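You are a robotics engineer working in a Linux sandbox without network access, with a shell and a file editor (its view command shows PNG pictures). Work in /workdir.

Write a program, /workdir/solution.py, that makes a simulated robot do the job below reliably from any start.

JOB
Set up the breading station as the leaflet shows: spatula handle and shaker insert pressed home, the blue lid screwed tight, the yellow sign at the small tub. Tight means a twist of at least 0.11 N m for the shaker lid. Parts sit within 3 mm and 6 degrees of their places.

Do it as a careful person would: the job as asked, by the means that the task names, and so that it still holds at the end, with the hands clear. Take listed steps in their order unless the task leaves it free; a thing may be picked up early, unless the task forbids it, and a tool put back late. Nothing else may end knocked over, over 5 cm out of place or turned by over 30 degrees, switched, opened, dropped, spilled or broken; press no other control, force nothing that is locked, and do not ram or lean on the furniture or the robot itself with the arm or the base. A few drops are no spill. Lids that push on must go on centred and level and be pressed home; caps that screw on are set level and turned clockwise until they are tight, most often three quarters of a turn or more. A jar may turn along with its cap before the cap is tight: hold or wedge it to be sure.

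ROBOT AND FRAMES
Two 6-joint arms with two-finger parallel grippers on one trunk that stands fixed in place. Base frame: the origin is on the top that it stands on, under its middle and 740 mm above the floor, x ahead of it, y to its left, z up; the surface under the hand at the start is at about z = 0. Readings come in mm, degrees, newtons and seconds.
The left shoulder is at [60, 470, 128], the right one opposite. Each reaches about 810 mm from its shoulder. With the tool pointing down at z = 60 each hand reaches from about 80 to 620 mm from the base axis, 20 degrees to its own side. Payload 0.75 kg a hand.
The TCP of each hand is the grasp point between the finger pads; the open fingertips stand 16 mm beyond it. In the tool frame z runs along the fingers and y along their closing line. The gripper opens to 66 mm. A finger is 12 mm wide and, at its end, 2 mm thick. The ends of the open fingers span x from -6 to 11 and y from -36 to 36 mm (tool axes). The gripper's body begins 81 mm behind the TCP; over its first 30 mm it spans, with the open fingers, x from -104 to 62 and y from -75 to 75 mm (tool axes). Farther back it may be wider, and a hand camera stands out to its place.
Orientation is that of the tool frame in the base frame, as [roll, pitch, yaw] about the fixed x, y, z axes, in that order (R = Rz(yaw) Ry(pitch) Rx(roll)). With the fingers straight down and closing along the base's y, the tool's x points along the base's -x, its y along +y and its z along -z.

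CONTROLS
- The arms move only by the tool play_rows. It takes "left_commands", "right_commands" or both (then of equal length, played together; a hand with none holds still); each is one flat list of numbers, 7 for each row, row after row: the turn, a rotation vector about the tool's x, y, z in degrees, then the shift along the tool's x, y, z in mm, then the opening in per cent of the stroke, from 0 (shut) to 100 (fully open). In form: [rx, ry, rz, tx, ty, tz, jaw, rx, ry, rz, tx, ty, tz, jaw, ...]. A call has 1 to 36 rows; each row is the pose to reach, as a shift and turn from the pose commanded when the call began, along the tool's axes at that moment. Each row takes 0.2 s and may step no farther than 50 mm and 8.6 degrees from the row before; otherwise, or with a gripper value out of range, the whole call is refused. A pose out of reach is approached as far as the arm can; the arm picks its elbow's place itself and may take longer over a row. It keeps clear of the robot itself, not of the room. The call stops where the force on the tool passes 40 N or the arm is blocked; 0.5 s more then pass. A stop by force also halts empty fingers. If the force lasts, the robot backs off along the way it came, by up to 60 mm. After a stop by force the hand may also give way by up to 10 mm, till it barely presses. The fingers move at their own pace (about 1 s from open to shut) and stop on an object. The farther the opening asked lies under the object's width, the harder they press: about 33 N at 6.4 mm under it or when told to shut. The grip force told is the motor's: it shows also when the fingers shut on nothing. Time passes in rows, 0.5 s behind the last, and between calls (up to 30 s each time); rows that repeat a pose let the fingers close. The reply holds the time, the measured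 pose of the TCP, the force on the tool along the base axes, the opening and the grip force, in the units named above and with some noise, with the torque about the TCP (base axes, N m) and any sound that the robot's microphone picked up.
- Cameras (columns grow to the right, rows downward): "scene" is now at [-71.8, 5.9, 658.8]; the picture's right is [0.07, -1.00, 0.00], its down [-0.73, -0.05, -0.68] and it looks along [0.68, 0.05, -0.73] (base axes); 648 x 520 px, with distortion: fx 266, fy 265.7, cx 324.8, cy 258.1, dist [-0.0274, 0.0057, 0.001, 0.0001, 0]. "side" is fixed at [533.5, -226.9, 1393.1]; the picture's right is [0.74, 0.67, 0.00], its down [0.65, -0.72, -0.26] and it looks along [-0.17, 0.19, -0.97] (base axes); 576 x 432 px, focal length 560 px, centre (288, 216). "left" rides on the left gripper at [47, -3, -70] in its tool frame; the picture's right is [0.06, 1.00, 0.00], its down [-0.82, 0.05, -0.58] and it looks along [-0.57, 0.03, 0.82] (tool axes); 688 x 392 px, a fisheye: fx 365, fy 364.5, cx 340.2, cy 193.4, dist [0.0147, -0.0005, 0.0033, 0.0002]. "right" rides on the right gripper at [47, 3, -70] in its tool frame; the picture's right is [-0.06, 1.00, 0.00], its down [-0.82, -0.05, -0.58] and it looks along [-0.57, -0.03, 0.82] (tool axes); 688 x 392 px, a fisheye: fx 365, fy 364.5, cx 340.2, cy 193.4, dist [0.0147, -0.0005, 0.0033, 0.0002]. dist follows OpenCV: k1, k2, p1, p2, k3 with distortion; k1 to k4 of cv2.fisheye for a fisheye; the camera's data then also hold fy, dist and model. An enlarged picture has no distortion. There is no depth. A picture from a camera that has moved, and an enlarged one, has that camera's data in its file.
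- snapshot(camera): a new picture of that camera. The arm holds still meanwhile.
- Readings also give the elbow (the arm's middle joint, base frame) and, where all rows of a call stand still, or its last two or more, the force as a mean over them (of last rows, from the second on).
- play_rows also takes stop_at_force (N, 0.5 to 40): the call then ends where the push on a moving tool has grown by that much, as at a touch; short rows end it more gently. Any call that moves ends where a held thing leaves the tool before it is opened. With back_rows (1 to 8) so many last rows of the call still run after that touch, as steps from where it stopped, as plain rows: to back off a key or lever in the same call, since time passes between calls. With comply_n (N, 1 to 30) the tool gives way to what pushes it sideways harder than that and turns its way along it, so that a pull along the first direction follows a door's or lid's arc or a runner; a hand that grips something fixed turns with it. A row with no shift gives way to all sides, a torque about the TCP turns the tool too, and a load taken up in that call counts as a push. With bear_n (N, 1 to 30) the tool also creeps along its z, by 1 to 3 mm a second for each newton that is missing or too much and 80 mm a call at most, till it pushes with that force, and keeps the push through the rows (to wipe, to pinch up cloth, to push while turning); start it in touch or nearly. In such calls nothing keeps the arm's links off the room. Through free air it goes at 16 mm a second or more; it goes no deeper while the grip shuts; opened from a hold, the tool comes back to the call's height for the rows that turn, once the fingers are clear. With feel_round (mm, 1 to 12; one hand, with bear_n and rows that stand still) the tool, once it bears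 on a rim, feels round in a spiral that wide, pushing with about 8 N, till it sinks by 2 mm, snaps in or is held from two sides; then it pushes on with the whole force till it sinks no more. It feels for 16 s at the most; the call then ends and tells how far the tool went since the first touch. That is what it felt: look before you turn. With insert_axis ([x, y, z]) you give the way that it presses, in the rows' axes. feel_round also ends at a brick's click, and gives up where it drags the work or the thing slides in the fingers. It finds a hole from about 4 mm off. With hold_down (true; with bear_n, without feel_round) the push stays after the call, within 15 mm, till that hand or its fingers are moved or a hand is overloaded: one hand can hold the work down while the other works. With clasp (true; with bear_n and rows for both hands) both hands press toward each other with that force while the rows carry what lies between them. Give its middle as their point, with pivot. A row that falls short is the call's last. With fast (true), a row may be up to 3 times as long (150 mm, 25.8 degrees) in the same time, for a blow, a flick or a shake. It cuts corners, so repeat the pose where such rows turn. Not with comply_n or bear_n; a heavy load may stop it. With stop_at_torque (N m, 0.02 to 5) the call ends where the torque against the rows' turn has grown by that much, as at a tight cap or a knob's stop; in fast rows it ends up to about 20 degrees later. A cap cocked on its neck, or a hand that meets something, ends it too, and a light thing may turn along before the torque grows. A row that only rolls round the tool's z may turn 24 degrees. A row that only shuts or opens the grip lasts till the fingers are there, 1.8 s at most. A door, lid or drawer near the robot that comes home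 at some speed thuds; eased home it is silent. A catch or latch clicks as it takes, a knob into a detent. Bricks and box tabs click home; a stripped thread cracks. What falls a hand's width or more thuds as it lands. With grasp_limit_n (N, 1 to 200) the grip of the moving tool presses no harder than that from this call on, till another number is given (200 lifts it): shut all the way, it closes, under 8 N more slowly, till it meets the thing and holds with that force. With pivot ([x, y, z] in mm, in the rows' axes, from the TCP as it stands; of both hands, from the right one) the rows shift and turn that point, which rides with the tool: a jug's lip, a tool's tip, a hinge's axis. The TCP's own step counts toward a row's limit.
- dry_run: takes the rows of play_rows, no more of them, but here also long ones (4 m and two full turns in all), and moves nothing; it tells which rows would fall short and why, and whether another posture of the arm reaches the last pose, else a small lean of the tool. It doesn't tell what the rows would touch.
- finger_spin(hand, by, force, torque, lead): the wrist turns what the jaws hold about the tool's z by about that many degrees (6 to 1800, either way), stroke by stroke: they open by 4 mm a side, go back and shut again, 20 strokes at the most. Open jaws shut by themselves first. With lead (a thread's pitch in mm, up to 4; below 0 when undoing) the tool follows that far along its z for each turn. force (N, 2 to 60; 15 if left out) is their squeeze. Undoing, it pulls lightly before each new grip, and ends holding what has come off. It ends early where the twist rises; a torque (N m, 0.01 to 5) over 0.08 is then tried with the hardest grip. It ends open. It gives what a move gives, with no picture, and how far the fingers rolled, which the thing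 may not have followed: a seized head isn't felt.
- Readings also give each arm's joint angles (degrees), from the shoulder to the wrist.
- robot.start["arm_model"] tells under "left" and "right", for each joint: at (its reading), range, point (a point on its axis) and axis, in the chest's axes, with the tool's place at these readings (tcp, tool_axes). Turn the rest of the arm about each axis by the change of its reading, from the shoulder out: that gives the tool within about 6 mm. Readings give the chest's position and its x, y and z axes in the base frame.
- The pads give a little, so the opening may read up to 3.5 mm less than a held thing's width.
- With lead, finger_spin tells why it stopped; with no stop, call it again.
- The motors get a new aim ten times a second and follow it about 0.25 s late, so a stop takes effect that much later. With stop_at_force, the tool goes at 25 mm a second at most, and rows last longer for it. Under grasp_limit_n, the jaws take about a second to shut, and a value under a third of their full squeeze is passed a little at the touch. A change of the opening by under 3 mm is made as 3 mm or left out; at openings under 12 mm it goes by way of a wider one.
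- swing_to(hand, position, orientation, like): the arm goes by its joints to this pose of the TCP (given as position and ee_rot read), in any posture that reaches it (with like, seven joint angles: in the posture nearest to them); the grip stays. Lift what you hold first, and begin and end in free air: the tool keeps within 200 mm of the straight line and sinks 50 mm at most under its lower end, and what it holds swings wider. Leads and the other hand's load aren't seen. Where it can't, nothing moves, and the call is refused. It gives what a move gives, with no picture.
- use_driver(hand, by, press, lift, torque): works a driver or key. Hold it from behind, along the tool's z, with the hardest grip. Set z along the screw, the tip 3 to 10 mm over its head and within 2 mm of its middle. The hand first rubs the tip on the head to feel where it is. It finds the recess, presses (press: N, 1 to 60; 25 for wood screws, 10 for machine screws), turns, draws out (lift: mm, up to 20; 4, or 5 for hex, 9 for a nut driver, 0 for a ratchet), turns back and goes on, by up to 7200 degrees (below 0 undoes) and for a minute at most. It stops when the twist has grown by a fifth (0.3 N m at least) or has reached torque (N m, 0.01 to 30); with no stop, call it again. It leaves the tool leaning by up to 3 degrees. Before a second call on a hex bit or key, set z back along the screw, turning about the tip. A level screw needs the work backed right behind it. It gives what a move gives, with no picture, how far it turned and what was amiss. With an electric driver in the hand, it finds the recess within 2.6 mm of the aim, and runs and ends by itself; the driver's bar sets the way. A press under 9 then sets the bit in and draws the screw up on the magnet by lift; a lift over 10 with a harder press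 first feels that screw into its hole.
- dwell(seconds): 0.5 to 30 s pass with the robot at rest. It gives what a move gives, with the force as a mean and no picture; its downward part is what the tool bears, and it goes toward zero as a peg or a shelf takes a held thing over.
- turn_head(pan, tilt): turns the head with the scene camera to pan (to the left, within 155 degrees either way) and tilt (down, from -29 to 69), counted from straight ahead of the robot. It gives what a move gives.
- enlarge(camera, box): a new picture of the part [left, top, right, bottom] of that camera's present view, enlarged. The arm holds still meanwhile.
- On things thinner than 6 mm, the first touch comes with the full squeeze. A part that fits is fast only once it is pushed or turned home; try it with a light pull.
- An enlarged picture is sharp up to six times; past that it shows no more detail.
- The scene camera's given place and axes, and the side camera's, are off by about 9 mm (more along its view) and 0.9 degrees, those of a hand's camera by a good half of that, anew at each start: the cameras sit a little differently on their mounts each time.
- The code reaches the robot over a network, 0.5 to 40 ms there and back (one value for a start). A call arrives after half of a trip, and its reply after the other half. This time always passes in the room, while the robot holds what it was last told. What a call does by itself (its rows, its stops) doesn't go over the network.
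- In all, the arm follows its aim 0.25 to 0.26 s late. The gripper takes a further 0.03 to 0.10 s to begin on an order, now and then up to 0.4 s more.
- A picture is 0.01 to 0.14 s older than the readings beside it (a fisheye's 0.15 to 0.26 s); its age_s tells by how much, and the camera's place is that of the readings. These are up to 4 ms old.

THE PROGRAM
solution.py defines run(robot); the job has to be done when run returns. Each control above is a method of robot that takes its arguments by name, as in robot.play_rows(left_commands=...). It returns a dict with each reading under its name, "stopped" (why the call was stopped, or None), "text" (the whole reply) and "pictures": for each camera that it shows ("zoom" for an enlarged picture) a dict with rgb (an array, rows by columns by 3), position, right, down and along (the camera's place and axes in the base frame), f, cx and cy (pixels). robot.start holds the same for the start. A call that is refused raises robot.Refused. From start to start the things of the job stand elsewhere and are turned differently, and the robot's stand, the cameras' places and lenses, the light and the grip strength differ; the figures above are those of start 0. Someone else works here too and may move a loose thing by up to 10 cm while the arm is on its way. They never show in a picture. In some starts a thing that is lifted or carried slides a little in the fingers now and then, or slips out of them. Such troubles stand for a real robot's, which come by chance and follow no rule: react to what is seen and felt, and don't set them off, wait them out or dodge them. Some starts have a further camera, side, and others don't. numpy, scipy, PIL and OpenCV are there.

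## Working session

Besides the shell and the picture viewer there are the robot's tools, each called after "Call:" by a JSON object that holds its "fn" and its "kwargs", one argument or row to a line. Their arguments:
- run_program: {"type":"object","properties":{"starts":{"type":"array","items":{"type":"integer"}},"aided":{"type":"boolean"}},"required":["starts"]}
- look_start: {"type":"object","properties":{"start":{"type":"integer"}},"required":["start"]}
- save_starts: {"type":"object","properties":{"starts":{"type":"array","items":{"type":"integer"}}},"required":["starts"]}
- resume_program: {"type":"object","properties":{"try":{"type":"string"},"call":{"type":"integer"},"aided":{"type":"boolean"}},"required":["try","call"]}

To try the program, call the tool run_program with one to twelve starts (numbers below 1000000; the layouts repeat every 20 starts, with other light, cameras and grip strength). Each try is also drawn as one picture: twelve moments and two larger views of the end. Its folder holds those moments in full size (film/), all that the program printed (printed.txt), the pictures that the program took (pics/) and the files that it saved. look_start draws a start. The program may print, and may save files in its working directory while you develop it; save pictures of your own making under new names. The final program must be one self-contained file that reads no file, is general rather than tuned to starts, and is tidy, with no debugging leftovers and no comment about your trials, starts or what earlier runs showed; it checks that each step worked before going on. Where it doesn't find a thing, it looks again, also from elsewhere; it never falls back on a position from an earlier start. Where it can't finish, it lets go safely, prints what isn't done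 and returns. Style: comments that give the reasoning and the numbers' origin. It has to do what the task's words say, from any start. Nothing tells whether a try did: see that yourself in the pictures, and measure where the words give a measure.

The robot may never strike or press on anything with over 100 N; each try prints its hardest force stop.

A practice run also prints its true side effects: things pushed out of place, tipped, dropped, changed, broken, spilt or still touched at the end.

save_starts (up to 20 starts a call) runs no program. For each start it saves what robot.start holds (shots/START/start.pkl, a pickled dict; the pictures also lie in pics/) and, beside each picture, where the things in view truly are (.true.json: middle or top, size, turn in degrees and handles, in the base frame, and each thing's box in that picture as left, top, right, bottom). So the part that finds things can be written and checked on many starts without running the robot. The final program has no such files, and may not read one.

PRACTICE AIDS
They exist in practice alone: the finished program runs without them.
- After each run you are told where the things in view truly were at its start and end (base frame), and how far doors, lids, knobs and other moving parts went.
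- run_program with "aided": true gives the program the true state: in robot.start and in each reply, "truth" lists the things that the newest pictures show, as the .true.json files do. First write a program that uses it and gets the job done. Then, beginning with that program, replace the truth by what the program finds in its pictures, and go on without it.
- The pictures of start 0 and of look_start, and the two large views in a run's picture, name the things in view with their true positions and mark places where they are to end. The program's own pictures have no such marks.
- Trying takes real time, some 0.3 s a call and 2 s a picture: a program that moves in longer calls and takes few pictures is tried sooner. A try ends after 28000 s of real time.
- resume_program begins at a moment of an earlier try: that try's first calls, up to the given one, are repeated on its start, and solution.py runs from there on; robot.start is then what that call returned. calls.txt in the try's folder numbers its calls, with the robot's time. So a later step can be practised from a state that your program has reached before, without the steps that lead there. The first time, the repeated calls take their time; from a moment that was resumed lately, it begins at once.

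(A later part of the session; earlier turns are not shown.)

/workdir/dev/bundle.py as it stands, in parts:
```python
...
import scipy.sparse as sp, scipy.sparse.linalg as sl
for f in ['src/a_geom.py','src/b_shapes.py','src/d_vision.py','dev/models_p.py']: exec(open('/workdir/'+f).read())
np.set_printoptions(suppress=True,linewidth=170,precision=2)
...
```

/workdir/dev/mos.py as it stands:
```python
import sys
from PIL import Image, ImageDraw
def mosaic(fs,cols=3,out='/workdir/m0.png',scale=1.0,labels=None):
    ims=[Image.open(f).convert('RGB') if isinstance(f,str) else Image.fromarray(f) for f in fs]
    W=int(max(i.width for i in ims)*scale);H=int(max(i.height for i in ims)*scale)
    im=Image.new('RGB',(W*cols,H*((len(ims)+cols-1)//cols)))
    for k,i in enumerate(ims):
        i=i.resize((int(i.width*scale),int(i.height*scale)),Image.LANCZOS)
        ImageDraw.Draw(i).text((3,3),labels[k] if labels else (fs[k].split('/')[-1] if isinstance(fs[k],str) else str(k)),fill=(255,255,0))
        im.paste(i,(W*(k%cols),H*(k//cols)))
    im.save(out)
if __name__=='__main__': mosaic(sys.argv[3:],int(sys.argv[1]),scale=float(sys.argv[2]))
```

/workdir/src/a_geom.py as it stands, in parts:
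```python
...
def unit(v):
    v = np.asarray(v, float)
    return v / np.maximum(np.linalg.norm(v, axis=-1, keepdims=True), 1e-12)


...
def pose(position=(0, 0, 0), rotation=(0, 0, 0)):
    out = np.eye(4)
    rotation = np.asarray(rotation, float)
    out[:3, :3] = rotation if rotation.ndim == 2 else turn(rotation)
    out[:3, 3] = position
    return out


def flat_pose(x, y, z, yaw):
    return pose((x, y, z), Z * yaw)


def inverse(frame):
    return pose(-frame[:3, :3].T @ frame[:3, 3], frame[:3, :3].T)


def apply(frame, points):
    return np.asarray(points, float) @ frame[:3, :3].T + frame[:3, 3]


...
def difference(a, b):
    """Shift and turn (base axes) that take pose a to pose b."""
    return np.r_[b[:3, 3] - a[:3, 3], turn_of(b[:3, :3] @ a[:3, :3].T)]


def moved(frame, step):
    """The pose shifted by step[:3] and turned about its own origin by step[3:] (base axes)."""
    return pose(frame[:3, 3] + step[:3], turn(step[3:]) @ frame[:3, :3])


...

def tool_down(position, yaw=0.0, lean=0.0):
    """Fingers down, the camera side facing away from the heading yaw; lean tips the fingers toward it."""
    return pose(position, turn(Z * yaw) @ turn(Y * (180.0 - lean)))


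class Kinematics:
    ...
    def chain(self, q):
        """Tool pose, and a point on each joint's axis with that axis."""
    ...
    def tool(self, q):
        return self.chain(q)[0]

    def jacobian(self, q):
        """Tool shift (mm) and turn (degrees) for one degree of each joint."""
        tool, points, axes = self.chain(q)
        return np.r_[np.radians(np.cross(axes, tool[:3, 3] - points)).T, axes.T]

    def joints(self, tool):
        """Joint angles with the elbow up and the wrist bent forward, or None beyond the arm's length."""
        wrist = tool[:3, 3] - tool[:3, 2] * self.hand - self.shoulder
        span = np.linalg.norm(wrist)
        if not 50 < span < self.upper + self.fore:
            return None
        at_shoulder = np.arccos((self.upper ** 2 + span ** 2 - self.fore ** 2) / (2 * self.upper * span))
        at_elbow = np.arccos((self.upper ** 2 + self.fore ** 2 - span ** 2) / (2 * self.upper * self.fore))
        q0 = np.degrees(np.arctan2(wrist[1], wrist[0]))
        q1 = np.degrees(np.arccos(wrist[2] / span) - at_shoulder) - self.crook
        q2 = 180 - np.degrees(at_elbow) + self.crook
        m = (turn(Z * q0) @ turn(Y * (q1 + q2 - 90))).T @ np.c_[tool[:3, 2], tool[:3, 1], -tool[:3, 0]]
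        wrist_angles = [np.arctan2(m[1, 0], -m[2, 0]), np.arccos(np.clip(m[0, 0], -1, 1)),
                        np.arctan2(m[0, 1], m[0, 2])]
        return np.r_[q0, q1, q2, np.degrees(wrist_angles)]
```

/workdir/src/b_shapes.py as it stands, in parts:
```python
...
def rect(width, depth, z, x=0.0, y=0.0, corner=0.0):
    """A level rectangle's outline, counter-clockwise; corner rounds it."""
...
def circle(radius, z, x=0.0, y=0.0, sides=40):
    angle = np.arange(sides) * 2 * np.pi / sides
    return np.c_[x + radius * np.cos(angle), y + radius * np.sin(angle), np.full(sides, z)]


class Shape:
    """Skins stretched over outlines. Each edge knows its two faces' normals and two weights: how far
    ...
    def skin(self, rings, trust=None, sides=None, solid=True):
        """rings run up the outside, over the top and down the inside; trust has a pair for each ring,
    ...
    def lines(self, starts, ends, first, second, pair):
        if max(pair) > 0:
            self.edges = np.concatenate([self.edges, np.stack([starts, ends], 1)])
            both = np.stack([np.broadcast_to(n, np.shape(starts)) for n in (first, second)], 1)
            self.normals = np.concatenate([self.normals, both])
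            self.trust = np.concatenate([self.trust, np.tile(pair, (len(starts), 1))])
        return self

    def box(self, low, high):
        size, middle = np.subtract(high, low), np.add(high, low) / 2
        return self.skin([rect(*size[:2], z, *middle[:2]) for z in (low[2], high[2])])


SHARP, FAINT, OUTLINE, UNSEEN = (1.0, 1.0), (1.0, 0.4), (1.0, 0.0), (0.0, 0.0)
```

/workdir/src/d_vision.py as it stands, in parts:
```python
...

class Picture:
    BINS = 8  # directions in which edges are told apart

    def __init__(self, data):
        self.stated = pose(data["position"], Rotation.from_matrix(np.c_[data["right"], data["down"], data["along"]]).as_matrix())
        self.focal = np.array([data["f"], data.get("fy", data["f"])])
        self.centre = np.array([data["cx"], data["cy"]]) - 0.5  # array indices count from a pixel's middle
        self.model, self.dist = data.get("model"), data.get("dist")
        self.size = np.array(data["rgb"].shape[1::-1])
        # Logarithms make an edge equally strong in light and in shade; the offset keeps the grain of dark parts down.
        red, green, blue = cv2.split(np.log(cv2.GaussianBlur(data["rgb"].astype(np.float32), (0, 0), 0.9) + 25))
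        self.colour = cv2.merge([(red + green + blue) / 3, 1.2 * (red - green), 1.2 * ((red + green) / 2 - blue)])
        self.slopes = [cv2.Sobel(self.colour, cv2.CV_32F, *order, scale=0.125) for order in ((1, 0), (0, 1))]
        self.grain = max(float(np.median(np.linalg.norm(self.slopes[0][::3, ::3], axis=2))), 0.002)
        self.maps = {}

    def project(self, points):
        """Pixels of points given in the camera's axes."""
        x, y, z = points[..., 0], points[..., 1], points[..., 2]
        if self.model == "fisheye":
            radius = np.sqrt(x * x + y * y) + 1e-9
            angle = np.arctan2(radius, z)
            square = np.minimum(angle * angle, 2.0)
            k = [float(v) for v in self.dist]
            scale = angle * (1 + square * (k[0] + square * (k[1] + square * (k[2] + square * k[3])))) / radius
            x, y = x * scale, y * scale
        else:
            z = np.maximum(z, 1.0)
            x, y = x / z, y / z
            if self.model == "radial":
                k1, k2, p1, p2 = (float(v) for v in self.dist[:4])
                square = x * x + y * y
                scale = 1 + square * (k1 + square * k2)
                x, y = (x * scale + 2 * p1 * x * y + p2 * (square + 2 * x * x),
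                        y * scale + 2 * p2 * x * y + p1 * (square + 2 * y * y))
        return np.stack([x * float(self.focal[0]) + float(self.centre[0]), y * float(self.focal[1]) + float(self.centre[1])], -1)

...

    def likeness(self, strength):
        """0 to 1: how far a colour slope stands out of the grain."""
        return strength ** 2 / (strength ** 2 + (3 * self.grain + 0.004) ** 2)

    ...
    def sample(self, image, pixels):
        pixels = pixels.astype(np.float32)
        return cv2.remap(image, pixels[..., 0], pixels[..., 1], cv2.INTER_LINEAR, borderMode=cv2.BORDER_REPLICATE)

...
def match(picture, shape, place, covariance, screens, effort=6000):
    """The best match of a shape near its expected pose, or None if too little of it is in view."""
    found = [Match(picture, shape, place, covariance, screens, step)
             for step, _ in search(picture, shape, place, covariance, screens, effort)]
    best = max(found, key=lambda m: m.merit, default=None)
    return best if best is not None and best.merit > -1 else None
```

View /workdir/m0.png

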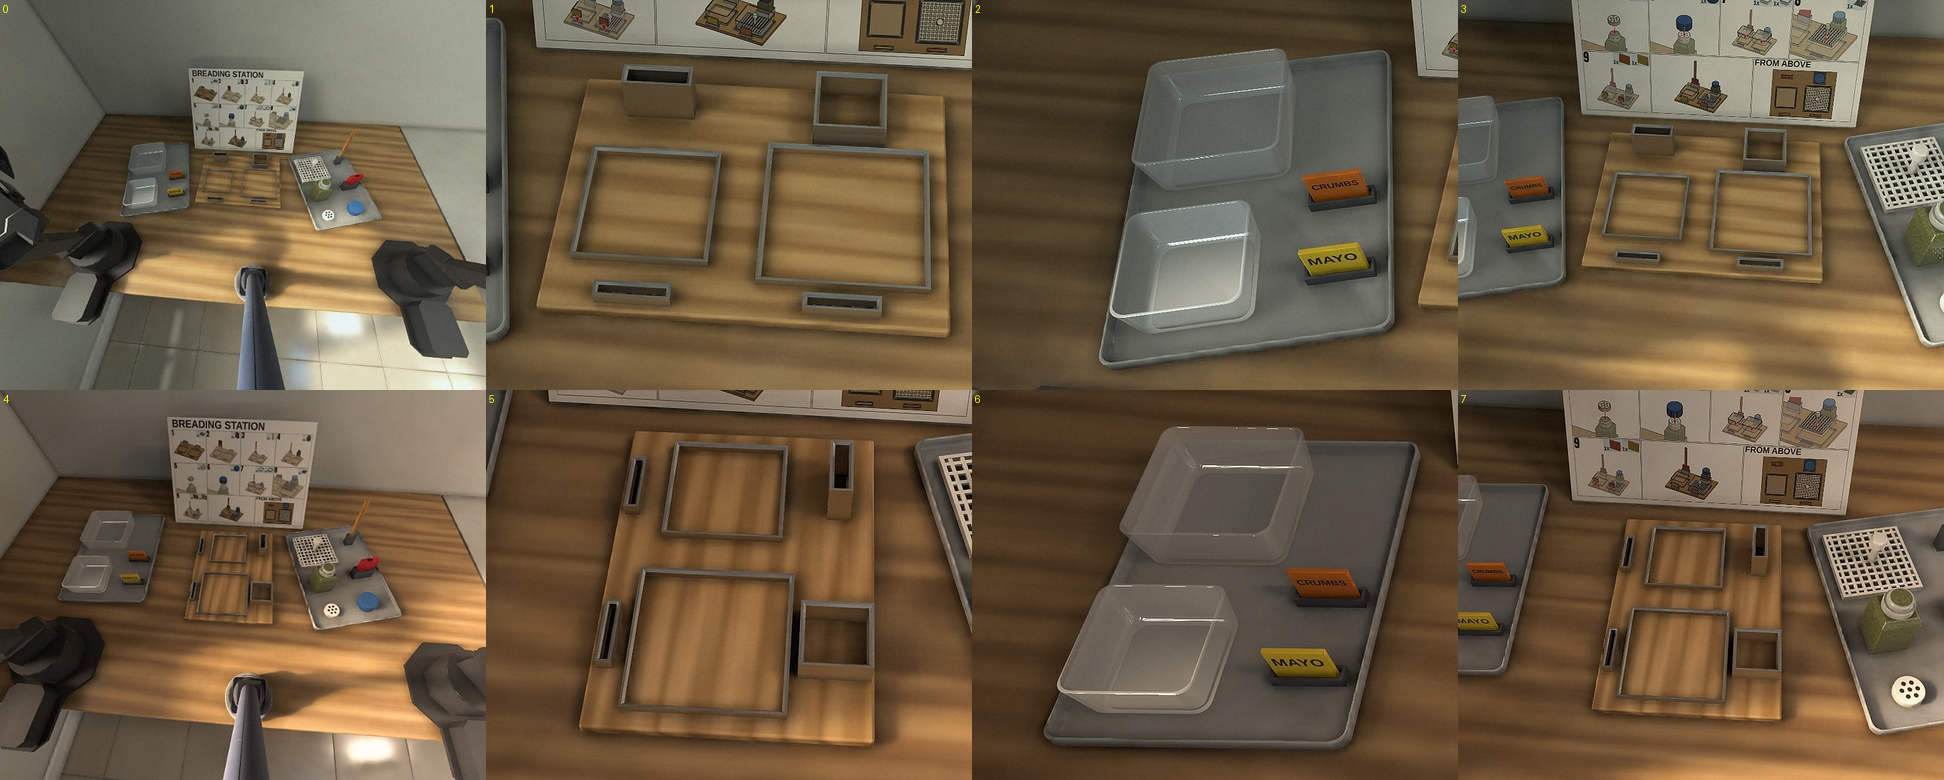

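```bash
cd /workdir; python3 - <<'EOF'
import re
s=open('src/a_geom.py').read()
s=s.replace('''        """Joint angles with the elbow up and the wrist bent forward, or None beyond the arm's length."""
        wrist = tool[:3, 3] - tool[:3, 2] * self.hand - self.shoulder
        span = np.linalg.norm(wrist)
        if not 50 < span < self.upper + self.fore:
            return None
''','''        """Joint angles with the elbow up and the wrist bent forward; beyond its length the arm is straight."""
        wrist = tool[:3, 3] - tool[:3, 2] * self.hand - self.shoulder
        span = np.clip(np.linalg.norm(wrist), 50, self.upper + self.fore - 0.01)
''').replace("np.arccos(wrist[2] / span)","np.arccos(unit(wrist)[2])")
s=s.replace('''def tool_down(''','''def carried(arm):
    """How a small shift and turn of a frame shows at a point that lies arm away from its origin."""
    out = np.eye(6)
    out[:3, 3:] = -np.radians(np.cross(np.eye(3), arm))
    return out


def in_axes(frame):
    """Takes a shift and turn from a frame's own axes to those that the frame is given in."""
    return np.kron(np.eye(2), frame[:3, :3])


def tool_down(''')
open('src/a_geom.py','w').write(s)

s=open('src/b_shapes.py').read()
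s=s.replace('''
    def box(self, low, high):
        size, middle = np.subtract(high, low), np.add(high, low) / 2
        return self.skin([rect(*size[:2], z, *middle[:2]) for z in (low[2], high[2])])
''','''
    def mark(self, ring, pair):
        """An outline that is seen on a level face."""
        return self.lines(ring, np.roll(ring, -1, axis=0), Z, Z, pair)
''')
s+='''

# Blocks stand for things and arms where only their bulk matters: eight corners, two outlines of four.

SIDES = np.array([[0, 3, 2, 1], [4, 5, 6, 7], [0, 1, 5, 4], [1, 2, 6, 5], [2, 3, 7, 6], [3, 0, 4, 7]])


def block(width, depth, bottom, top, x=0.0, y=0.0):
    return np.r_[rect(width, depth, bottom, x, y), rect(width, depth, top, x, y)]


def beam(start, end, side, width, height):
    along = unit(end - start)
    frame = pose(start, np.c_[side, np.cross(along, side), along])
    return apply(frame, block(width, height, 0, np.linalg.norm(end - start)))


def walls(lower, upper, thickness):
    """Four blocks along the sides of a box that is open at the top."""
    out = []
    for k in range(4):
        ends = [k, (k + 1) % 4]
        inward = thickness * np.cross(Z, unit(lower[ends[1]] - lower[k]))
        out.append(np.concatenate([np.r_[ring[ends], ring[ends[::-1]] + inward] for ring in (lower, upper)]))
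    return out


def faces_of(blocks):
    return np.asarray(blocks)[:, SIDES].reshape(-1, 4, 3)


def least_gap(first, second, enough=40.0):
    """The least distance between two sets of blocks, by separating axes; below 0 they overlap."""
    apart = np.maximum(first.min(1)[:, None] - second.max(1), second.min(1) - first.max(1)[:, None]).max(2)
    near = np.nonzero(apart < enough)
    if not len(near[0]):
        return enough
    pairs = np.stack([first[near[0]], second[near[1]]])
    faces = pairs[:, :, SIDES]
    normals = np.cross(faces[..., 2, :] - faces[..., 0, :], faces[..., 3, :] - faces[..., 1, :])
    edges = pairs[:, :, [1, 3, 4]] - pairs[:, :, :1]
    crossed = np.cross(edges[0][:, :, None], edges[1][:, None]).reshape(-1, 9, 3) + 1e-9
    spans = unit(np.concatenate([normals[0], normals[1], crossed], axis=1)) @ pairs.transpose(0, 1, 3, 2)
    low, high = spans.min(3), spans.max(3)
    return min(enough, np.maximum(np.maximum(low[0] - high[1], low[1] - high[0]).max(1), apart[near]).min())
'''
open('src/b_shapes.py','w').write(s)

s=open('src/d_vision.py').read()
a=s.index('class Picture:'); b=s.index('    def project(self')
c=s.index('    def likeness(self')
lens='''class Lens:
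    def __init__(self, data):
        axes = np.c_[data["right"], data["down"], data["along"]]
        self.stated = pose(data["position"], Rotation.from_matrix(axes).as_matrix())
        self.focal = np.array([data["f"], data.get("fy", data["f"])])
        self.centre = np.array([data["cx"], data["cy"]]) - 0.5  # array indices count from a pixel's middle
        self.model, self.dist = data.get("model"), data.get("dist")
        self.size = np.array(data["rgb"].shape[1::-1])

'''
pic='''
class Picture(Lens):
    BINS = 8  # directions in which edges are told apart

    def __init__(self, data):
        super().__init__(data)
        self.rgb = data["rgb"]  #DBG
'''+s[s.index('        # Logarithms make'):b]
s=s[:a]+lens+s[b:c]+pic+s[c:]
open('src/d_vision.py','w').write(s)
EOF
cat > src/c_models.py <<'EOF'


# ---------------------------------------------------------------------------------------------
# The things of the job. All sizes were measured from close-up pictures of them. Each thing's origin
# is the middle of its foot, and its x runs along its longer side.
# ---------------------------------------------------------------------------------------------

BOARD_TOP, TRAY_FLOOR = 12.0, 4.0
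# Middle (x, y), outer size, top and wall of each holder on the board and each stand on the trays.
HOLDERS = {
    "spatula head": (-85.2, 84.0, 58.0, 20.9, 54.0, 4.5),
    "shaker": (74.3, 83.8, 59.9, 59.9, 35.6, 4.5),
    "small tub": (-82.1, -18.3, 107.2, 107.2, 19.3, 4.4),
    "large tub": (74.3, -18.4, 132.2, 132.2, 19.3, 4.4),
    "yellow sign": (-82.1, -101.7, 58.8, 13.6, 23.8, 3.9),
    "orange sign": (74.2, -101.7, 58.8, 13.6, 23.8, 3.9),
}
STANDS = {
    "utensil tray": [(62.1, -21.2, 58.1, 19.0, 40.0, 4.0), (70.3, 100.0, 24.0, 16.0, 43.5, 4.0)],
    "tub tray": [(75.0, -100.2, 60.2, 14.6, 14.0, 4.0), (75.0, -20.0, 60.2, 14.6, 14.0, 4.0)],
}


class Thing:
    """period is the turn about z after which it looks the same, 0 for a round thing."""

    def __init__(self, shape, blocks, period):
        self.shape, self.blocks, self.period = shape, np.array(blocks), period
        corners = self.blocks.reshape(-1, 3)
        self.low, self.high = corners.min(0), corners.max(0)
        self.middle = (self.low + self.high) / 2
        self.corners = block(*(self.high - self.low)[:2], self.low[2], self.high[2], *self.middle[:2])


def add_holder(shape, holder, foot, wall_trust, top_trust, throat_trust):
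    x, y, width, depth, top, wall = holder
    chamfer = 2.2
    rings = [rect(width - 2 * inset, depth - 2 * inset, z, x, y)
             for inset, z in ((0, foot), (0, top), (wall - chamfer, top), (wall, top - chamfer), (wall, foot))]
    shape.skin(rings, [wall_trust, top_trust, (throat_trust[0], 0.2 * throat_trust[1]), throat_trust, UNSEEN],
               [wall_trust, UNSEEN, UNSEEN, UNSEEN])
    return walls(rings[0], rings[1], wall)


def make_board():
    # The board and its holders' walls are wood on wood; only the grey rims stand out well.
    shape, blocks = Shape().skin([rect(310, 230, 0), rect(310, 230, BOARD_TOP)]), [block(310, 230, 0, BOARD_TOP)]
    for holder in HOLDERS.values():
        blocks += add_holder(shape, holder, BOARD_TOP, (0.15, 0), SHARP, SHARP)
    return Thing(shape, blocks, 360)


def make_tray(stands):
    rings = [rect(241 - inset, 331 - inset, z, corner=12) for inset, z in ((4, 8.7), (0, 12.7), (4, 14.7))]
    shape = Shape().skin(rings, [UNSEEN, (0.5, 0.5), UNSEEN], solid=False)
    blocks = [block(241, 331, 0, TRAY_FLOOR)] + walls(rect(241, 331, 0), rect(241, 331, 14), 6)
    for stand in stands:
        blocks += add_holder(shape, stand, TRAY_FLOOR, OUTLINE, FAINT, UNSEEN)
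    return Thing(shape, blocks, 360)


def make_leaflet():
    # An A3 sheet that leans back on its stand.
    sheet = np.array([[[210, y + 3, z], [-210, y + 3, z], [-210, y, z], [210, y, z]] for y, z in ((-96, 1), (38, 265))], float)
    bulk = np.r_[rect(420, 193, 0), rect(420, 60, 265, y=66)]
    return Thing(Shape().skin(sheet, [OUTLINE, SHARP], [SHARP]), [bulk], 360)


def make_head():
    shape = Shape().skin([rect(47.6, 10.9, 0), rect(47.6, 10.9, 55)], [OUTLINE, UNSEEN], [FAINT])
    top = np.array([[23.8, 5.45], [7.45, 5.45], [7.45, 6.0]])  # it is a little thicker round the socket
    top = np.r_[top, top[::-1] * [-1, 1]]
    shape.skin([np.c_[np.r_[top, -top], np.full(12, z)] for z in (55, 75)], [UNSEEN, FAINT], [OUTLINE])
    return Thing(shape.mark(rect(14.9, 6.4, 75), SHARP), [block(47.6, 10.9, 0, 75)], 180)


def make_bar(width, depth, height, period):
    shape = Shape().skin([rect(width, depth, 0), rect(width, depth, height)], [OUTLINE, FAINT], [OUTLINE])
    return Thing(shape, [block(width, depth, 0, height)], period)


def make_shaker():
    shape = Shape().skin([rect(side, side, z, corner=2) for side, z in ((49.5, 0), (49.5, 63), (40, 71.8))],
                         [OUTLINE] * 3, [OUTLINE] * 2)
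    neck = [(19.7, 71.8), (19.7, 81.5), (18.6, 82.6), (16, 82.6), (16, 89.4), (14.9, 90.5), (12.9, 90.5)]
    shape.skin([circle(*ring) for ring in neck], [OUTLINE, (1, 0.3), (1, 0.3), (0.5, 0.2), (1, 0.3), (1, 0.3), SHARP],
               [OUTLINE, OUTLINE, UNSEEN, OUTLINE, OUTLINE, UNSEEN])
    return Thing(shape, [block(49.5, 49.5, 0, 68), block(34, 34, 68, 90.5)], 90)


def make_insert():
    shape = Shape().skin([circle(19.5, 0), circle(19.5, 9.6), circle(18.7, 10.4)], [OUTLINE, (1, 0.2), (1, 0.5)], [OUTLINE, UNSEEN])
    return Thing(shape.mark(circle(2.7, 10.4, sides=12), SHARP), [block(36, 36, 0, 10.4)], 0)


def make_lid():
    shape = Shape().skin([circle(24.6, 0), circle(24.6, 24)], [OUTLINE, FAINT], [OUTLINE])
    return Thing(shape, [block(46, 46, 0, 24)], 0)


def make_sifter():
    shape = Shape().skin([rect(112.7, 112.7, 0), rect(112.7, 112.7, 8.6)], [(0.5, 0), SHARP], [OUTLINE])
    knob = [(5.1, 8.6), (5.1, 38.3), (7.9, 38.3), (11.2, 41.4), (11.2, 53.8), (7.9, 58)]
    shape.skin([circle(*ring, sides=24) for ring in knob], [UNSEEN] * 2 + [OUTLINE] * 4, [OUTLINE, UNSEEN] + [OUTLINE] * 3)
    return Thing(shape.mark(rect(104, 104, 8.6), (0.5, 0.5)), [block(112.7, 112.7, 0, 8.6), block(22, 22, 8.6, 58)], 90)


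def make_tub(side, height):
    # Clear plastic hides nothing. The walls, 2.7 thick, draw in by 4.5 toward the foot.
    rings = [rect(side - 9, side - 9, 6, corner=12), rect(side, side, height, corner=12),
             rect(side - 5.4, side - 5.4, height, corner=9.3), rect(side - 24.7, side - 24.7, 2.5, corner=9.4)]
    shape = Shape().skin(rings, [OUTLINE, FAINT, OUTLINE, (0.5, 0.5)], [OUTLINE, UNSEEN, UNSEEN], solid=False)
    foot = side - 10
    return Thing(shape, [block(foot, foot, 0, 2.5)] + walls(rect(foot, foot, 0), rect(side, side, height), 2.7), 90)


THINGS = {
    "board": make_board(), "leaflet": make_leaflet(), **{name: make_tray(stands) for name, stands in STANDS.items()},
    "spatula head": make_head(), "spatula handle": make_bar(14, 6, 170, 180),
    "shaker": make_shaker(), "insert": make_insert(), "lid": make_lid(), "sifter": make_sifter(),
    "small tub": make_tub(105, 44), "large tub": make_tub(130, 50),
    "yellow sign": make_bar(50, 5, 42, 360), "orange sign": make_bar(50, 5, 42, 360),
}


# ---------------------------------------------------------------------------------------------
# The gripper, in the tool's axes.
# ---------------------------------------------------------------------------------------------

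STROKE, TIP = 66.0, 16.0
# Cross-sections of a finger as its camera shows them: z, least and most x, inner and outer face from the jaw's opening.
FINGER = [(-66, -23, 27, 2, 22), (-50, -21, 29, 2, 22), (-41, -19, 21, 1.7, 21), (-28, -15.1, 17.8, 3.1, 18.6), (TIP, -1.5, 8.9, -0.1, 0.3)]
# Rail, camera, motor bracket and wrist; together they fill the span that is given for the gripper's body.
BODY = np.array([block(60, 150, -115, -81), block(48, 56, -115, -58, x=48), block(104, 70, -140, -83, x=-52), block(80, 80, -235, -115)])


def finger_rings(opening, side):
    return [rect(high - low, outer - inner, z, (high + low) / 2, side * (opening + inner + outer) / 2)
            for z, low, high, inner, outer in FINGER]


def finger_shape(opening):
    shape = Shape()
    for side in (1, -1):
        shape.skin(finger_rings(opening, side), [UNSEEN] * 4 + [OUTLINE], [UNSEEN] * 3 + [OUTLINE])
    return shape


@functools.lru_cache(maxsize=None)
def finger_blocks(opening):
    out = []
    for side in (1, -1):
        rings = finger_rings(opening, side)
        out += [np.r_[rings[3], rings[4]], np.r_[rings[1], rings[3]], np.r_[rings[1] - 31 * Z, rings[1]]]
    return np.array(out)
EOF
sed -i '1i import copy\nimport functools\nimport itertools\n' src/a_geom.py; head -8 src/a_geom.py
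python3 - <<'EOF'
import pickle,numpy as np
np.set_printoptions(suppress=True,linewidth=170,precision=2)
for s in (0,1):
    L=pickle.load(open(f'/workdir/runs/008_start{s}/log.pkl','rb'))
    for i,(n,k,r) in enumerate(L):
        if n=='dwell': p=L[i-1][2]; print(s,[np.subtract(r[h+'_position'],p[h+'_position']) for h in('left','right')])
print({k:v for k,v in L[4][2].items() if k not in('truth','pictures')})
for n,k,r in L[:9]:
    for c,d in r.get('pictures',{}).items(): print(n,k if n=='enlarge' else '',c,{a:(np.round(b,3).tolist() if not isinstance(b,str) else b) for a,b in d.items() if a!='rgb'})
EOF
```

```text
import copy
import functools
import itertools

import cv2
import numpy as np
from scipy.spatial.transform import Rotation

0 [array([-0.5, -0.1,  0. ]), array([ 0. , -0.3,  0.2])]
0 [array([-0.4,  0.2,  0.1]), array([-0.2, -0.4,  0.5])]
0 [array([-0.4,  0. ,  0. ]), array([-0.1, -0.3,  0.1])]
0 [array([-0.5,  0. ,  0.3]), array([ 0. , -0.3,  0.2])]
1 [array([-0.3,  0.1,  0. ]), array([-0.1, -0.2,  0.2])]
1 [array([-0.3,  0. ,  0.1]), array([-0.1, -0.2,  0.3])]
1 [array([-0.2,  0. ,  0.1]), array([-0.1, -0.3,  0.2])]
1 [array([-0.1,  0. ,  1. ]), array([ 0. , -0.3,  0.2])]
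{'stopped': None, 'text': 'time: 7.9\nleft_position: [152.0, 620.0, 278.0]\nleft_ee_rot: [-179.9, -0.5, -140.2]\nleft_force: [3.6, 2.5, 4.7]\nleft_wrist_torque: [-0.11, 0.08, 0.11]\nleft_grip_width: 65.9\nleft_gripper_force: 0.1\nleft_joint angles: [-58.4, -33.3, 0.0, 110.5, -0.1, 103.4, -18.7]\nleft_elbow: [0.2, 371.8, 412.1]\nright_position: [152.3, -620.6, 278.2]\nright_ee_rot: [179.9, -0.4, 140.2]\nright_force: [2.6, -3.2, 3.9]\nright_wrist_torque: [-0.09, 0.03, -0.14]\nright_grip_width: 65.9\nright_gripper_force: 0.1\nright_joint angles: [-58.5, -33.2, 0.0, 110.4, 0.0, 103.3, -18.7]\nright_elbow: [-0.1, -372.9, 412.0]\nchest position: [0.1, -0.1, 128.1]\nchest axes: [[1.0, 0.0, 0.0], [0.0, 1.0, 0.0], [0.0, 0.0, 1.0]]\nhead pan, tilt: [5.1, 58.1]', 'time': 7.9, 'left_position': [152.0, 620.0, 278.0], 'left_ee_rot': [-179.9, -0.5, -140.2], 'left_force': [3.6, 2.5, 4.7], 'left_wrist_torque': [-0.11, 0.08, 0.11], 'left_grip_width': 65.9, 'left_gripper_force': 0.1, 'left_joint angles': [-58.4, -33.3, 0.0, 110.5, -0.1, 103.4, -18.7], 'left_elbow': [0.2, 371.8, 412.1], 'right_position': [152.3, -620.6, 278.2], 'right_ee_rot': [179.9, -0.4, 140.2], 'right_force': [2.6, -3.2, 3.9], 'right_wrist_torque': [-0.09, 0.03, -0.14], 'right_grip_width': 65.9, 'right_gripper_force': 0.1, 'right_joint angles': [-58.5, -33.2, 0.0, 110.4, 0.0, 103.3, -18.7], 'right_elbow': [-0.1, -372.9, 412.0], 'chest position': [0.1, -0.1, 128.1], 'chest axes': [[1.0, 0.0, 0.0], [0.0, 1.0, 0.0], [0.0, 0.0, 1.0]], 'head pan, tilt': [5.1, 58.1]}
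start  scene {'position': [-91.0, 4.9, 636.9], 'right': [0.071, -0.998, 0.0], 'down': [-0.887, -0.063, -0.457], 'along': [0.456, 0.032, -0.89], 'f': 344.6, 'cx': 324.8, 'cy': 258.1, 'fy': 344.2, 'dist': [-0.027, 0.006, 0.001, 0.0, 0.0], 'model': 'radial', 'age_s': 0.041}
start  right {'position': [341.2, -241.8, 295.4], 'right': [0.052, 0.999, -0.012], 'down': [0.826, -0.036, 0.563], 'along': [0.562, -0.039, -0.826], 'f': 365.0, 'cx': 340.2, 'cy': 193.4, 'fy': 364.5, 'dist': [0.015, -0.0, 0.003, 0.0], 'model': 'fisheye', 'age_s': 0.224}
start  left {'position': [281.6, 126.3, 321.9], 'right': [-0.056, 0.998, 0.018], 'down': [0.825, 0.036, 0.564], 'along': [0.562, 0.046, -0.826], 'f': 365.0, 'cx': 340.2, 'cy': 193.4, 'fy': 364.5, 'dist': [0.015, -0.0, 0.003, 0.0], 'model': 'fisheye', 'age_s': 0.228}
start  side {'position': [8.0, -28.6, 1058.4], 'right': [0.127, -0.992, 0.0], 'down': [-0.944, -0.121, -0.306], 'along': [0.304, 0.039, -0.952], 'f': 509.4, 'cx': 288.0, 'cy': 216.0, 'age_s': 0.103}
snapshot  scene {'position': [-84.7, 6.7, 643.0], 'right': [0.089, -0.996, 0.0], 'down': [-0.845, -0.075, -0.529], 'along': [0.527, 0.047, -0.849], 'f': 344.6, 'cx': 324.8, 'cy': 258.1, 'fy': 344.2, 'dist': [-0.027, 0.006, 0.001, 0.0, 0.0], 'model': 'radial', 'age_s': 0.049}
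enlarge {'camera': 'scene', 'box': [223.17098766657523, 172.1086710047249, 396.98863802972, 291.0220627396557]} zoom {'position': [-84.7, 6.7, 643.0], 'right': [0.089, -0.996, 0.0], 'down': [-0.845, -0.075, -0.529], 'along': [0.527, 0.047, -0.849], 'f': 1279.6, 'cx': 378.8, 'cy': 359.0, 'age_s': 0.046}
enlarge {'camera': 'scene', 'box': [91.12461871353935, 148.2566676033237, 239.84921797989477, 306.3929897217055]} zoom {'position': [-84.7, 6.7, 643.0], 'right': [0.089, -0.996, 0.0], 'down': [-0.845, -0.075, -0.529], 'along': [0.527, 0.047, -0.849], 'f': 1115.4, 'cx': 845.6, 'cy': 361.6, 'age_s': 0.032}
enlarge {'camera': 'scene', 'box': [166.34221900350113, 131.0683585274357, 462.5451068018711, 326.19464941567594]} zoom {'position': [-84.7, 6.7, 643.0], 'right': [0.089, -0.996, 0.0], 'down': [-0.845, -0.075, -0.529], 'along': [0.527, 0.047, -0.849], 'f': 747.1, 'cx': 346.9, 'cy': 324.8, 'age_s': 0.029}
```

```bash
cd /workdir; cat > src/e_belief.py <<'EOF'


# ---------------------------------------------------------------------------------------------
# Belief: one Kalman filter over the cameras' mounts, the arms' errors and the things' poses.
# Every picture so also calibrates the arm that took it or that shows in it.
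# ---------------------------------------------------------------------------------------------

def scatter_of(*deviations):
    return np.diag(np.square(np.array(deviations, float)))


class Frame:
    """A pose in a parent's axes; its errors are a shift and a turn in those axes."""
    size = 6

    def __init__(self, parent, local):
        self.parent, self.local = parent, local

    def slope(self):
        return np.eye(6)

    def correct(self, step):
        self.local = moved(self.local, step)


class Linkage:
    """The tool in the axes of its arm's foot; its errors are the joints' zeros and two links' lengths."""
    size = 8

    def __init__(self, parent, kinematics):
        self.parent, self.true = parent, copy.copy(kinematics)
        self.reading, self.zeros = np.zeros(6), np.zeros(6)

    @property
    def joints(self):
        return self.reading + self.zeros

    @property
    def local(self):
        return self.true.tool(self.joints)

    def slope(self):
        links = unit(np.diff(self.true.chain(self.joints)[1][1:4], axis=0))
        return np.c_[self.true.jacobian(self.joints), np.r_[links.T, np.zeros((3, 2))]]

    def correct(self, step):
        self.zeros = self.zeros + step[:6]
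        self.true.upper += step[6]
        self.true.fore += step[7]


class Belief:
    def __init__(self):
        self.frames, self.slots, self.covariance = {}, {}, np.zeros((0, 0))

    def put(self, name, frame, scatter):
        """Enters a frame whose errors have nothing to do with any others."""
        if name not in self.slots:
            self.slots[name] = slice(len(self.covariance), len(self.covariance) + frame.size)
            self.covariance = np.pad(self.covariance, (0, frame.size))
        slot = self.slots[name]
        self.covariance[slot], self.covariance[:, slot] = 0, 0
        self.covariance[slot, slot], self.frames[name] = scatter, frame

    def loosen(self, name, scatter):
        self.covariance[self.slots[name], self.slots[name]] += scatter

    def pose(self, name):
        return np.eye(4) if name is None else self.pose(self.frames[name].parent) @ self.frames[name].local

    def traced(self, name):
        """A frame's pose, and how it depends on all the errors."""
        if name is None:
            return np.eye(4), np.zeros((6, len(self.covariance)))
        frame = self.frames[name]
        parent, slope = self.traced(frame.parent)
        own = parent @ frame.local
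        slope = carried(own[:3, 3] - parent[:3, 3]) @ slope
        slope[:, self.slots[name]] += in_axes(parent) @ frame.slope()
        return own, slope

    def relative(self, name, base):
        """The same for one frame as seen from another."""
        (own, slope), (other, other_slope) = self.traced(name), self.traced(base)
        return inverse(other) @ own, in_axes(other).T @ (slope - carried(own[:3, 3] - other[:3, 3]) @ other_slope)

    def scatter(self, name, base):
        slope = self.relative(name, base)[1]
        return slope @ self.covariance @ slope.T

    def hang(self, name, parent):
        """Lets a frame ride with another parent from now on, keeping what is known of it."""
        local, slope = self.relative(name, parent)
        change = np.eye(len(self.covariance))
        change[self.slots[name]] = slope
        self.covariance, self.frames[name] = change @ self.covariance @ change.T, Frame(parent, local)

    def learn(self, slope, scatter, information, evidence):
        """Takes in a measurement of a relative pose that had the given slope and was expected with that scatter."""
        gain = self.covariance @ slope.T @ np.linalg.inv(np.eye(6) + information @ scatter)
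        for name, frame in self.frames.items():
            frame.correct(gain[self.slots[name]] @ evidence)
        shrunk = self.covariance - gain @ information @ slope @ self.covariance
        self.covariance = (shrunk + shrunk.T) / 2

    def assume(self, name, base, expected, scatter):
        """Takes in what is known without looking, such as that a thing stands on the table."""
        local, slope = self.relative(name, base)
        information = np.linalg.inv(scatter)
        self.learn(slope, slope @ self.covariance @ slope.T, information, information @ difference(local, expected))

    def rides_on(self, name, parent):
        return name is not None and (name == parent or self.rides_on(self.frames[name].parent, parent))

    def things(self):
        return [name for name in THINGS if name in self.frames]

    def blocks(self, names):
        return np.concatenate([np.zeros((0, 8, 3))] + [apply(self.pose(name), THINGS[name].blocks) for name in names])
EOF
cat > dev/lib.py <<'EOF'
import os
os.environ['OMP_NUM_THREADS']=os.environ['OPENBLAS_NUM_THREADS']='1'
import pickle,sys,time,json,glob
for f in sorted(glob.glob('/workdir/src/*.py')): exec(compile(open(f).read(),f,'exec'))
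sys.path.insert(0,'/workdir/dev')
from mos import mosaic
np.set_printoptions(suppress=True,linewidth=190,precision=2)
TRUE={'breading board':'board','small breading tub':'small tub','mayo sign':'yellow sign','large breading tub':'large tub','crumbs sign':'orange sign','crumb sifter':'sifter','spatula head':'spatula head','herb shaker':'shaker','spatula handle':'spatula handle','shaker insert':'insert','shaker lid':'lid','utensil tray':'utensil tray','tub tray':'tub tray','breading station leaflet':'leaflet'}
def truth_of(start):
    tr={}
    for f in glob.glob(f'/workdir/shots/{start%20}/pics/*.true.json'):
        for t in json.load(open(f))['things']:
            if t['name'] in TRUE: tr[TRUE[t['name']]]=flat_pose(*t['centre'][:2],t['foot_top_z'][0],t['yaw'])
    return tr
def draw(rgb,ms,k=2):
    im=np.ascontiguousarray((255*(rgb/255.)**0.7).astype(np.uint8)); im=cv2.resize(im,None,fx=k,fy=k,interpolation=cv2.INTER_CUBIC)
    for m,place in ms:
        px,n,_=m.outline.lay(place)
        for p,o,w in zip(px,m.offsets,m.weight):
            cv2.circle(im,tuple(np.rint((p*k+(k-1)/2)*4).astype(int)),5,(0,255,0) if abs(o)<1 and w>0 else (255,0,255),-1,cv2.LINE_AA,2)
    return im
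EOF
cat > dev/t9.py <<'EOF'
exec(open('/workdir/dev/lib.py').read())
ims=[];stats={}
SP={'spatula head':[[u,0,75] for u in(-18,-12,12,18)]+[[u,s*5.5,z] for u in(-15,15) for s in(-1,1) for z in(50,65)],'spatula handle':[[0,0,z] for z in range(60,170,15)],'shaker':[[0,0,90]]+[[u,v,40] for u in(-12,12) for v in (-12,12)],
'insert':circle(17,10.4,sides=8),'lid':circle(12,24,sides=8),'sifter':[[0,0,z] for z in (45,50,55)],'yellow sign':[[u,0,z] for u in(-20,0,20) for z in (16,38)],'orange sign':[[u,0,z] for u in(-20,0,20) for z in (16,38)],'board':[[-82,-18,12],[74,-18,12],[0,80,12]],'tub tray':[[90,60,4],[90,120,4],[90,-60,4]],'utensil tray':[[20,-60,4],[90,-60,4],[90,40,4]],'leaflet':[[150,30,250],[100,30,250]]}
for s in (0,1,2,3,4,7,9,11,12,15,17,18):
    if not os.path.exists(f'/workdir/runs/008_start{s}/log.pkl'): continue
    L=pickle.load(open(f'/workdir/runs/008_start{s}/log.pkl','rb')); tr=truth_of(s)
    ds=[list(r['pictures'].values())[0] for n,k,r in L if n in('snapshot','enlarge')][:4]
    b=Belief(); b.put('head',Frame(None,Lens(ds[0]).stated),np.zeros((6,6))); b.put('scene',Frame('head',np.eye(4)),scatter_of(6,6,10,.7,.7,.7))
    for n,T in tr.items(): b.put(n,Frame(None,T),scatter_of(.5,.5,.5,.2,.2,.4) if n!='leaflet' else scatter_of(10,10,1,4,4,1))
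    for d in (ds[1],ds[2],ds[3],ds[0]):
        p=Picture(d); ms=[]; o=[]
        for n in (['board'] if d is not ds[0] else [])+[n for n in tr if n!='board']:
            place,H=b.relative(n,'scene'); S=H@b.covariance@H.T+scatter_of(.2,.2,.2,.1,.1,.1)
            scr=np.concatenate([apply(b.relative(m,'scene')[0],THINGS[m].shape.faces) for m in tr if m!=n])
            m=match(p,THINGS[n].shape,place,S,scr)
            if m is None: continue
            o.append(f'{n[:9]}:{m.quality:.2f}/{m.count}')
            if m.quality>.45: b.learn(H,S,m.information,m.evidence); ms.append((m,moved(place,m.step)))
        if d is ds[0]:
            print(s,*o); 
            if 'leaflet' in tr: print('   ',difference(tr['leaflet'],b.pose('leaflet')))
            ims.append(draw(d['rgb'],ms,3)[150:1000,300:1700])
            for n,P in SP.items():
                if n in tr: stats.setdefault(n,[]).append(np.median(p.sample(p.colour,p.project(apply(b.relative(n,'scene')[0],P))[None])[0],0))
mosaic(ims[:2]+ims[-2:],2,scale=.7)
for n,v in stats.items(): v=np.array(v); print(n,v.mean(0),v.std(0),'rel',(v-np.array(stats['tub tray'])).mean(0) if len(v)==len(stats['tub tray']) else '',(v-np.array(stats['tub tray'])).std(0) if len(v)==len(stats['tub tray']) else '')
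EOF
time python3 dev/t9.py
```

```text
0 small tub:0.65/129 yellow si:0.85/17 large tub:0.65/141 orange si:0.82/18 sifter:0.58/119 spatula h:0.67/32 shaker:0.66/95 spatula h:0.77/32 insert:0.75/41 lid:0.81/32 utensil t:0.81/161 leaflet:0.60/218 tub tray:0.61/131
    [-2.88 -0.23  0.14  0.02  3.28 -0.09]
1 small tub:0.58/165 yellow si:0.77/25 large tub:0.56/182 orange si:0.82/24 sifter:0.60/163 spatula h:0.62/39 shaker:0.65/127 spatula h:0.69/42 insert:0.80/54 lid:0.81/43 utensil t:0.72/211 leaflet:0.48/260 tub tray:0.63/170
    [-3.12 -0.06  0.29 -0.19  3.19 -0.3 ]
2 small tub:0.70/125 yellow si:0.80/20 large tub:0.70/138 orange si:0.81/19 sifter:0.62/109 spatula h:0.60/31 shaker:0.66/93 spatula h:0.55/30 insert:0.79/39 lid:0.82/31 utensil t:0.69/155 leaflet:0.61/211 tub tray:0.59/129
    [-3.55 -0.34  0.48 -0.16  3.5  -0.29]
3 small tub:0.68/152 yellow si:0.82/21 large tub:0.72/168 orange si:0.79/20 sifter:0.55/144 spatula h:0.63/36 shaker:0.62/114 spatula h:0.67/36 insert:0.82/48 lid:0.81/37 leaflet:0.49/256 utensil t:0.73/191 tub tray:0.36/186
    [-4.03 -0.85  0.52 -0.04  3.52 -0.13]
4 small tub:0.55/149 yellow si:0.77/24 large tub:0.54/164 orange si:0.78/21 sifter:0.55/127 spatula h:0.58/38 shaker:0.59/114 spatula h:0.66/39 insert:0.71/48 lid:0.77/38 utensil t:0.68/192 leaflet:0.52/257 tub tray:0.46/157
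    [-3.32 -0.67  0.22 -0.07  3.46 -0.21]
7 small tub:0.40/127 yellow si:0.86/19 large tub:0.54/139 orange si:0.83/18 sifter:0.59/107 spatula h:0.57/30 shaker:0.61/93 spatula h:0.76/30 insert:0.73/39 lid:0.85/31 leaflet:0.58/211 utensil t:0.75/158 tub tray:0.63/128
    [-1.73 -0.32 -0.17 -0.05  3.12  0.04]
9 small tub:0.67/155 yellow si:0.78/23 large tub:0.64/169 orange si:0.80/22 sifter:0.56/129 spatula h:0.71/38 shaker:0.63/110 spatula h:0.57/39 insert:0.72/47 lid:0.82/38 tub tray:0.71/158 utensil t:0.68/189
12 small tub:0.64/158 yellow si:0.80/22 large tub:0.62/173 orange si:0.81/23 sifter:0.60/141 spatula h:0.66/33 shaker:0.69/111 spatula h:0.63/36 insert:0.81/47 lid:0.87/36 utensil t:0.76/184 leaflet:0.54/252 tub tray:0.67/161
    [-2.88 -0.37  0.24 -0.07  3.28 -0.15]
15 small tub:0.63/137 yellow si:0.79/21 large tub:0.66/143 orange si:0.81/20 sifter:0.61/130 spatula h:0.66/33 shaker:0.68/101 spatula h:0.70/35 insert:0.75/43 lid:0.87/34 utensil t:0.70/169 leaflet:0.60/230 tub tray:0.81/139
    [-1.9   0.31  0.51 -0.12  3.05  0.16]
17 small tub:0.71/167 yellow si:0.79/25 large tub:0.60/184 orange si:0.80/25 sifter:0.67/149 spatula h:0.68/40 shaker:0.68/124 spatula h:0.73/41 insert:0.80/52 lid:0.83/41 utensil t:0.76/210 leaflet:0.51/260 tub tray:0.51/174
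    [-3.06  0.13  0.12 -0.09  3.36 -0.16]
18 small tub:0.52/140 yellow si:0.81/21 large tub:0.54/153 orange si:0.80/19 sifter:0.63/114 spatula h:0.55/31 shaker:0.53/99 spatula h:0.68/32 insert:0.74/42 lid:0.86/33 utensil t:0.66/168 leaflet:0.60/226 tub tray:0.53/143
    [-2.24 -0.01  0.03 -0.14  3.44 -0.65]
spatula head [4.45 1.2  0.6 ] [0.08 0.09 0.08] rel [-0.18  1.2   0.55] [0.12 0.07 0.04]
spatula handle [4.7  0.37 0.77] [0.08 0.05 0.08] rel [0.08 0.37 0.72] [0.13 0.02 0.05]
shaker [ 4.63 -0.    0.39] [0.11 0.05 0.09] rel [0.01 0.01 0.35] [0.16 0.02 0.07]
insert [5.26 0.03 0.1 ] [0.16 0.04 0.07] rel [0.64 0.04 0.06] [0.2  0.01 0.03]
lid [ 4.71 -0.4  -0.55] [0.13 0.05 0.06] rel [ 0.09 -0.39 -0.59] [0.15 0.04 0.03]
sifter [5.38 0.03 0.1 ] [0.12 0.04 0.07] rel [0.76 0.04 0.06] [0.17 0.01 0.02]
yellow sign [4.63 0.15 0.92] [0.08 0.04 0.07] rel [0.01 0.16 0.88] [0.11 0.01 0.04]
orange sign [4.36 0.52 0.84] [0.07 0.05 0.07] rel [-0.26  0.53  0.79] [0.05 0.01 0.03]
board [4.79 0.26 0.57] [0.09 0.04 0.07] rel [0.17 0.27 0.52] [0.12 0.02 0.03]
tub tray [ 4.62 -0.01  0.04] [0.08 0.04 0.06] rel [0. 0. 0.] [0. 0. 0.]
utensil tray [4.98 0.02 0.08] [0.1  0.05 0.07] rel [0.36 0.03 0.04] [0.14 0.02 0.03]
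leaflet [5.2  0.03 0.1 ] [0.08 0.04 0.06] rel  
real	0m39.236s
user	0m38.198s
sys	0m1.056s
```

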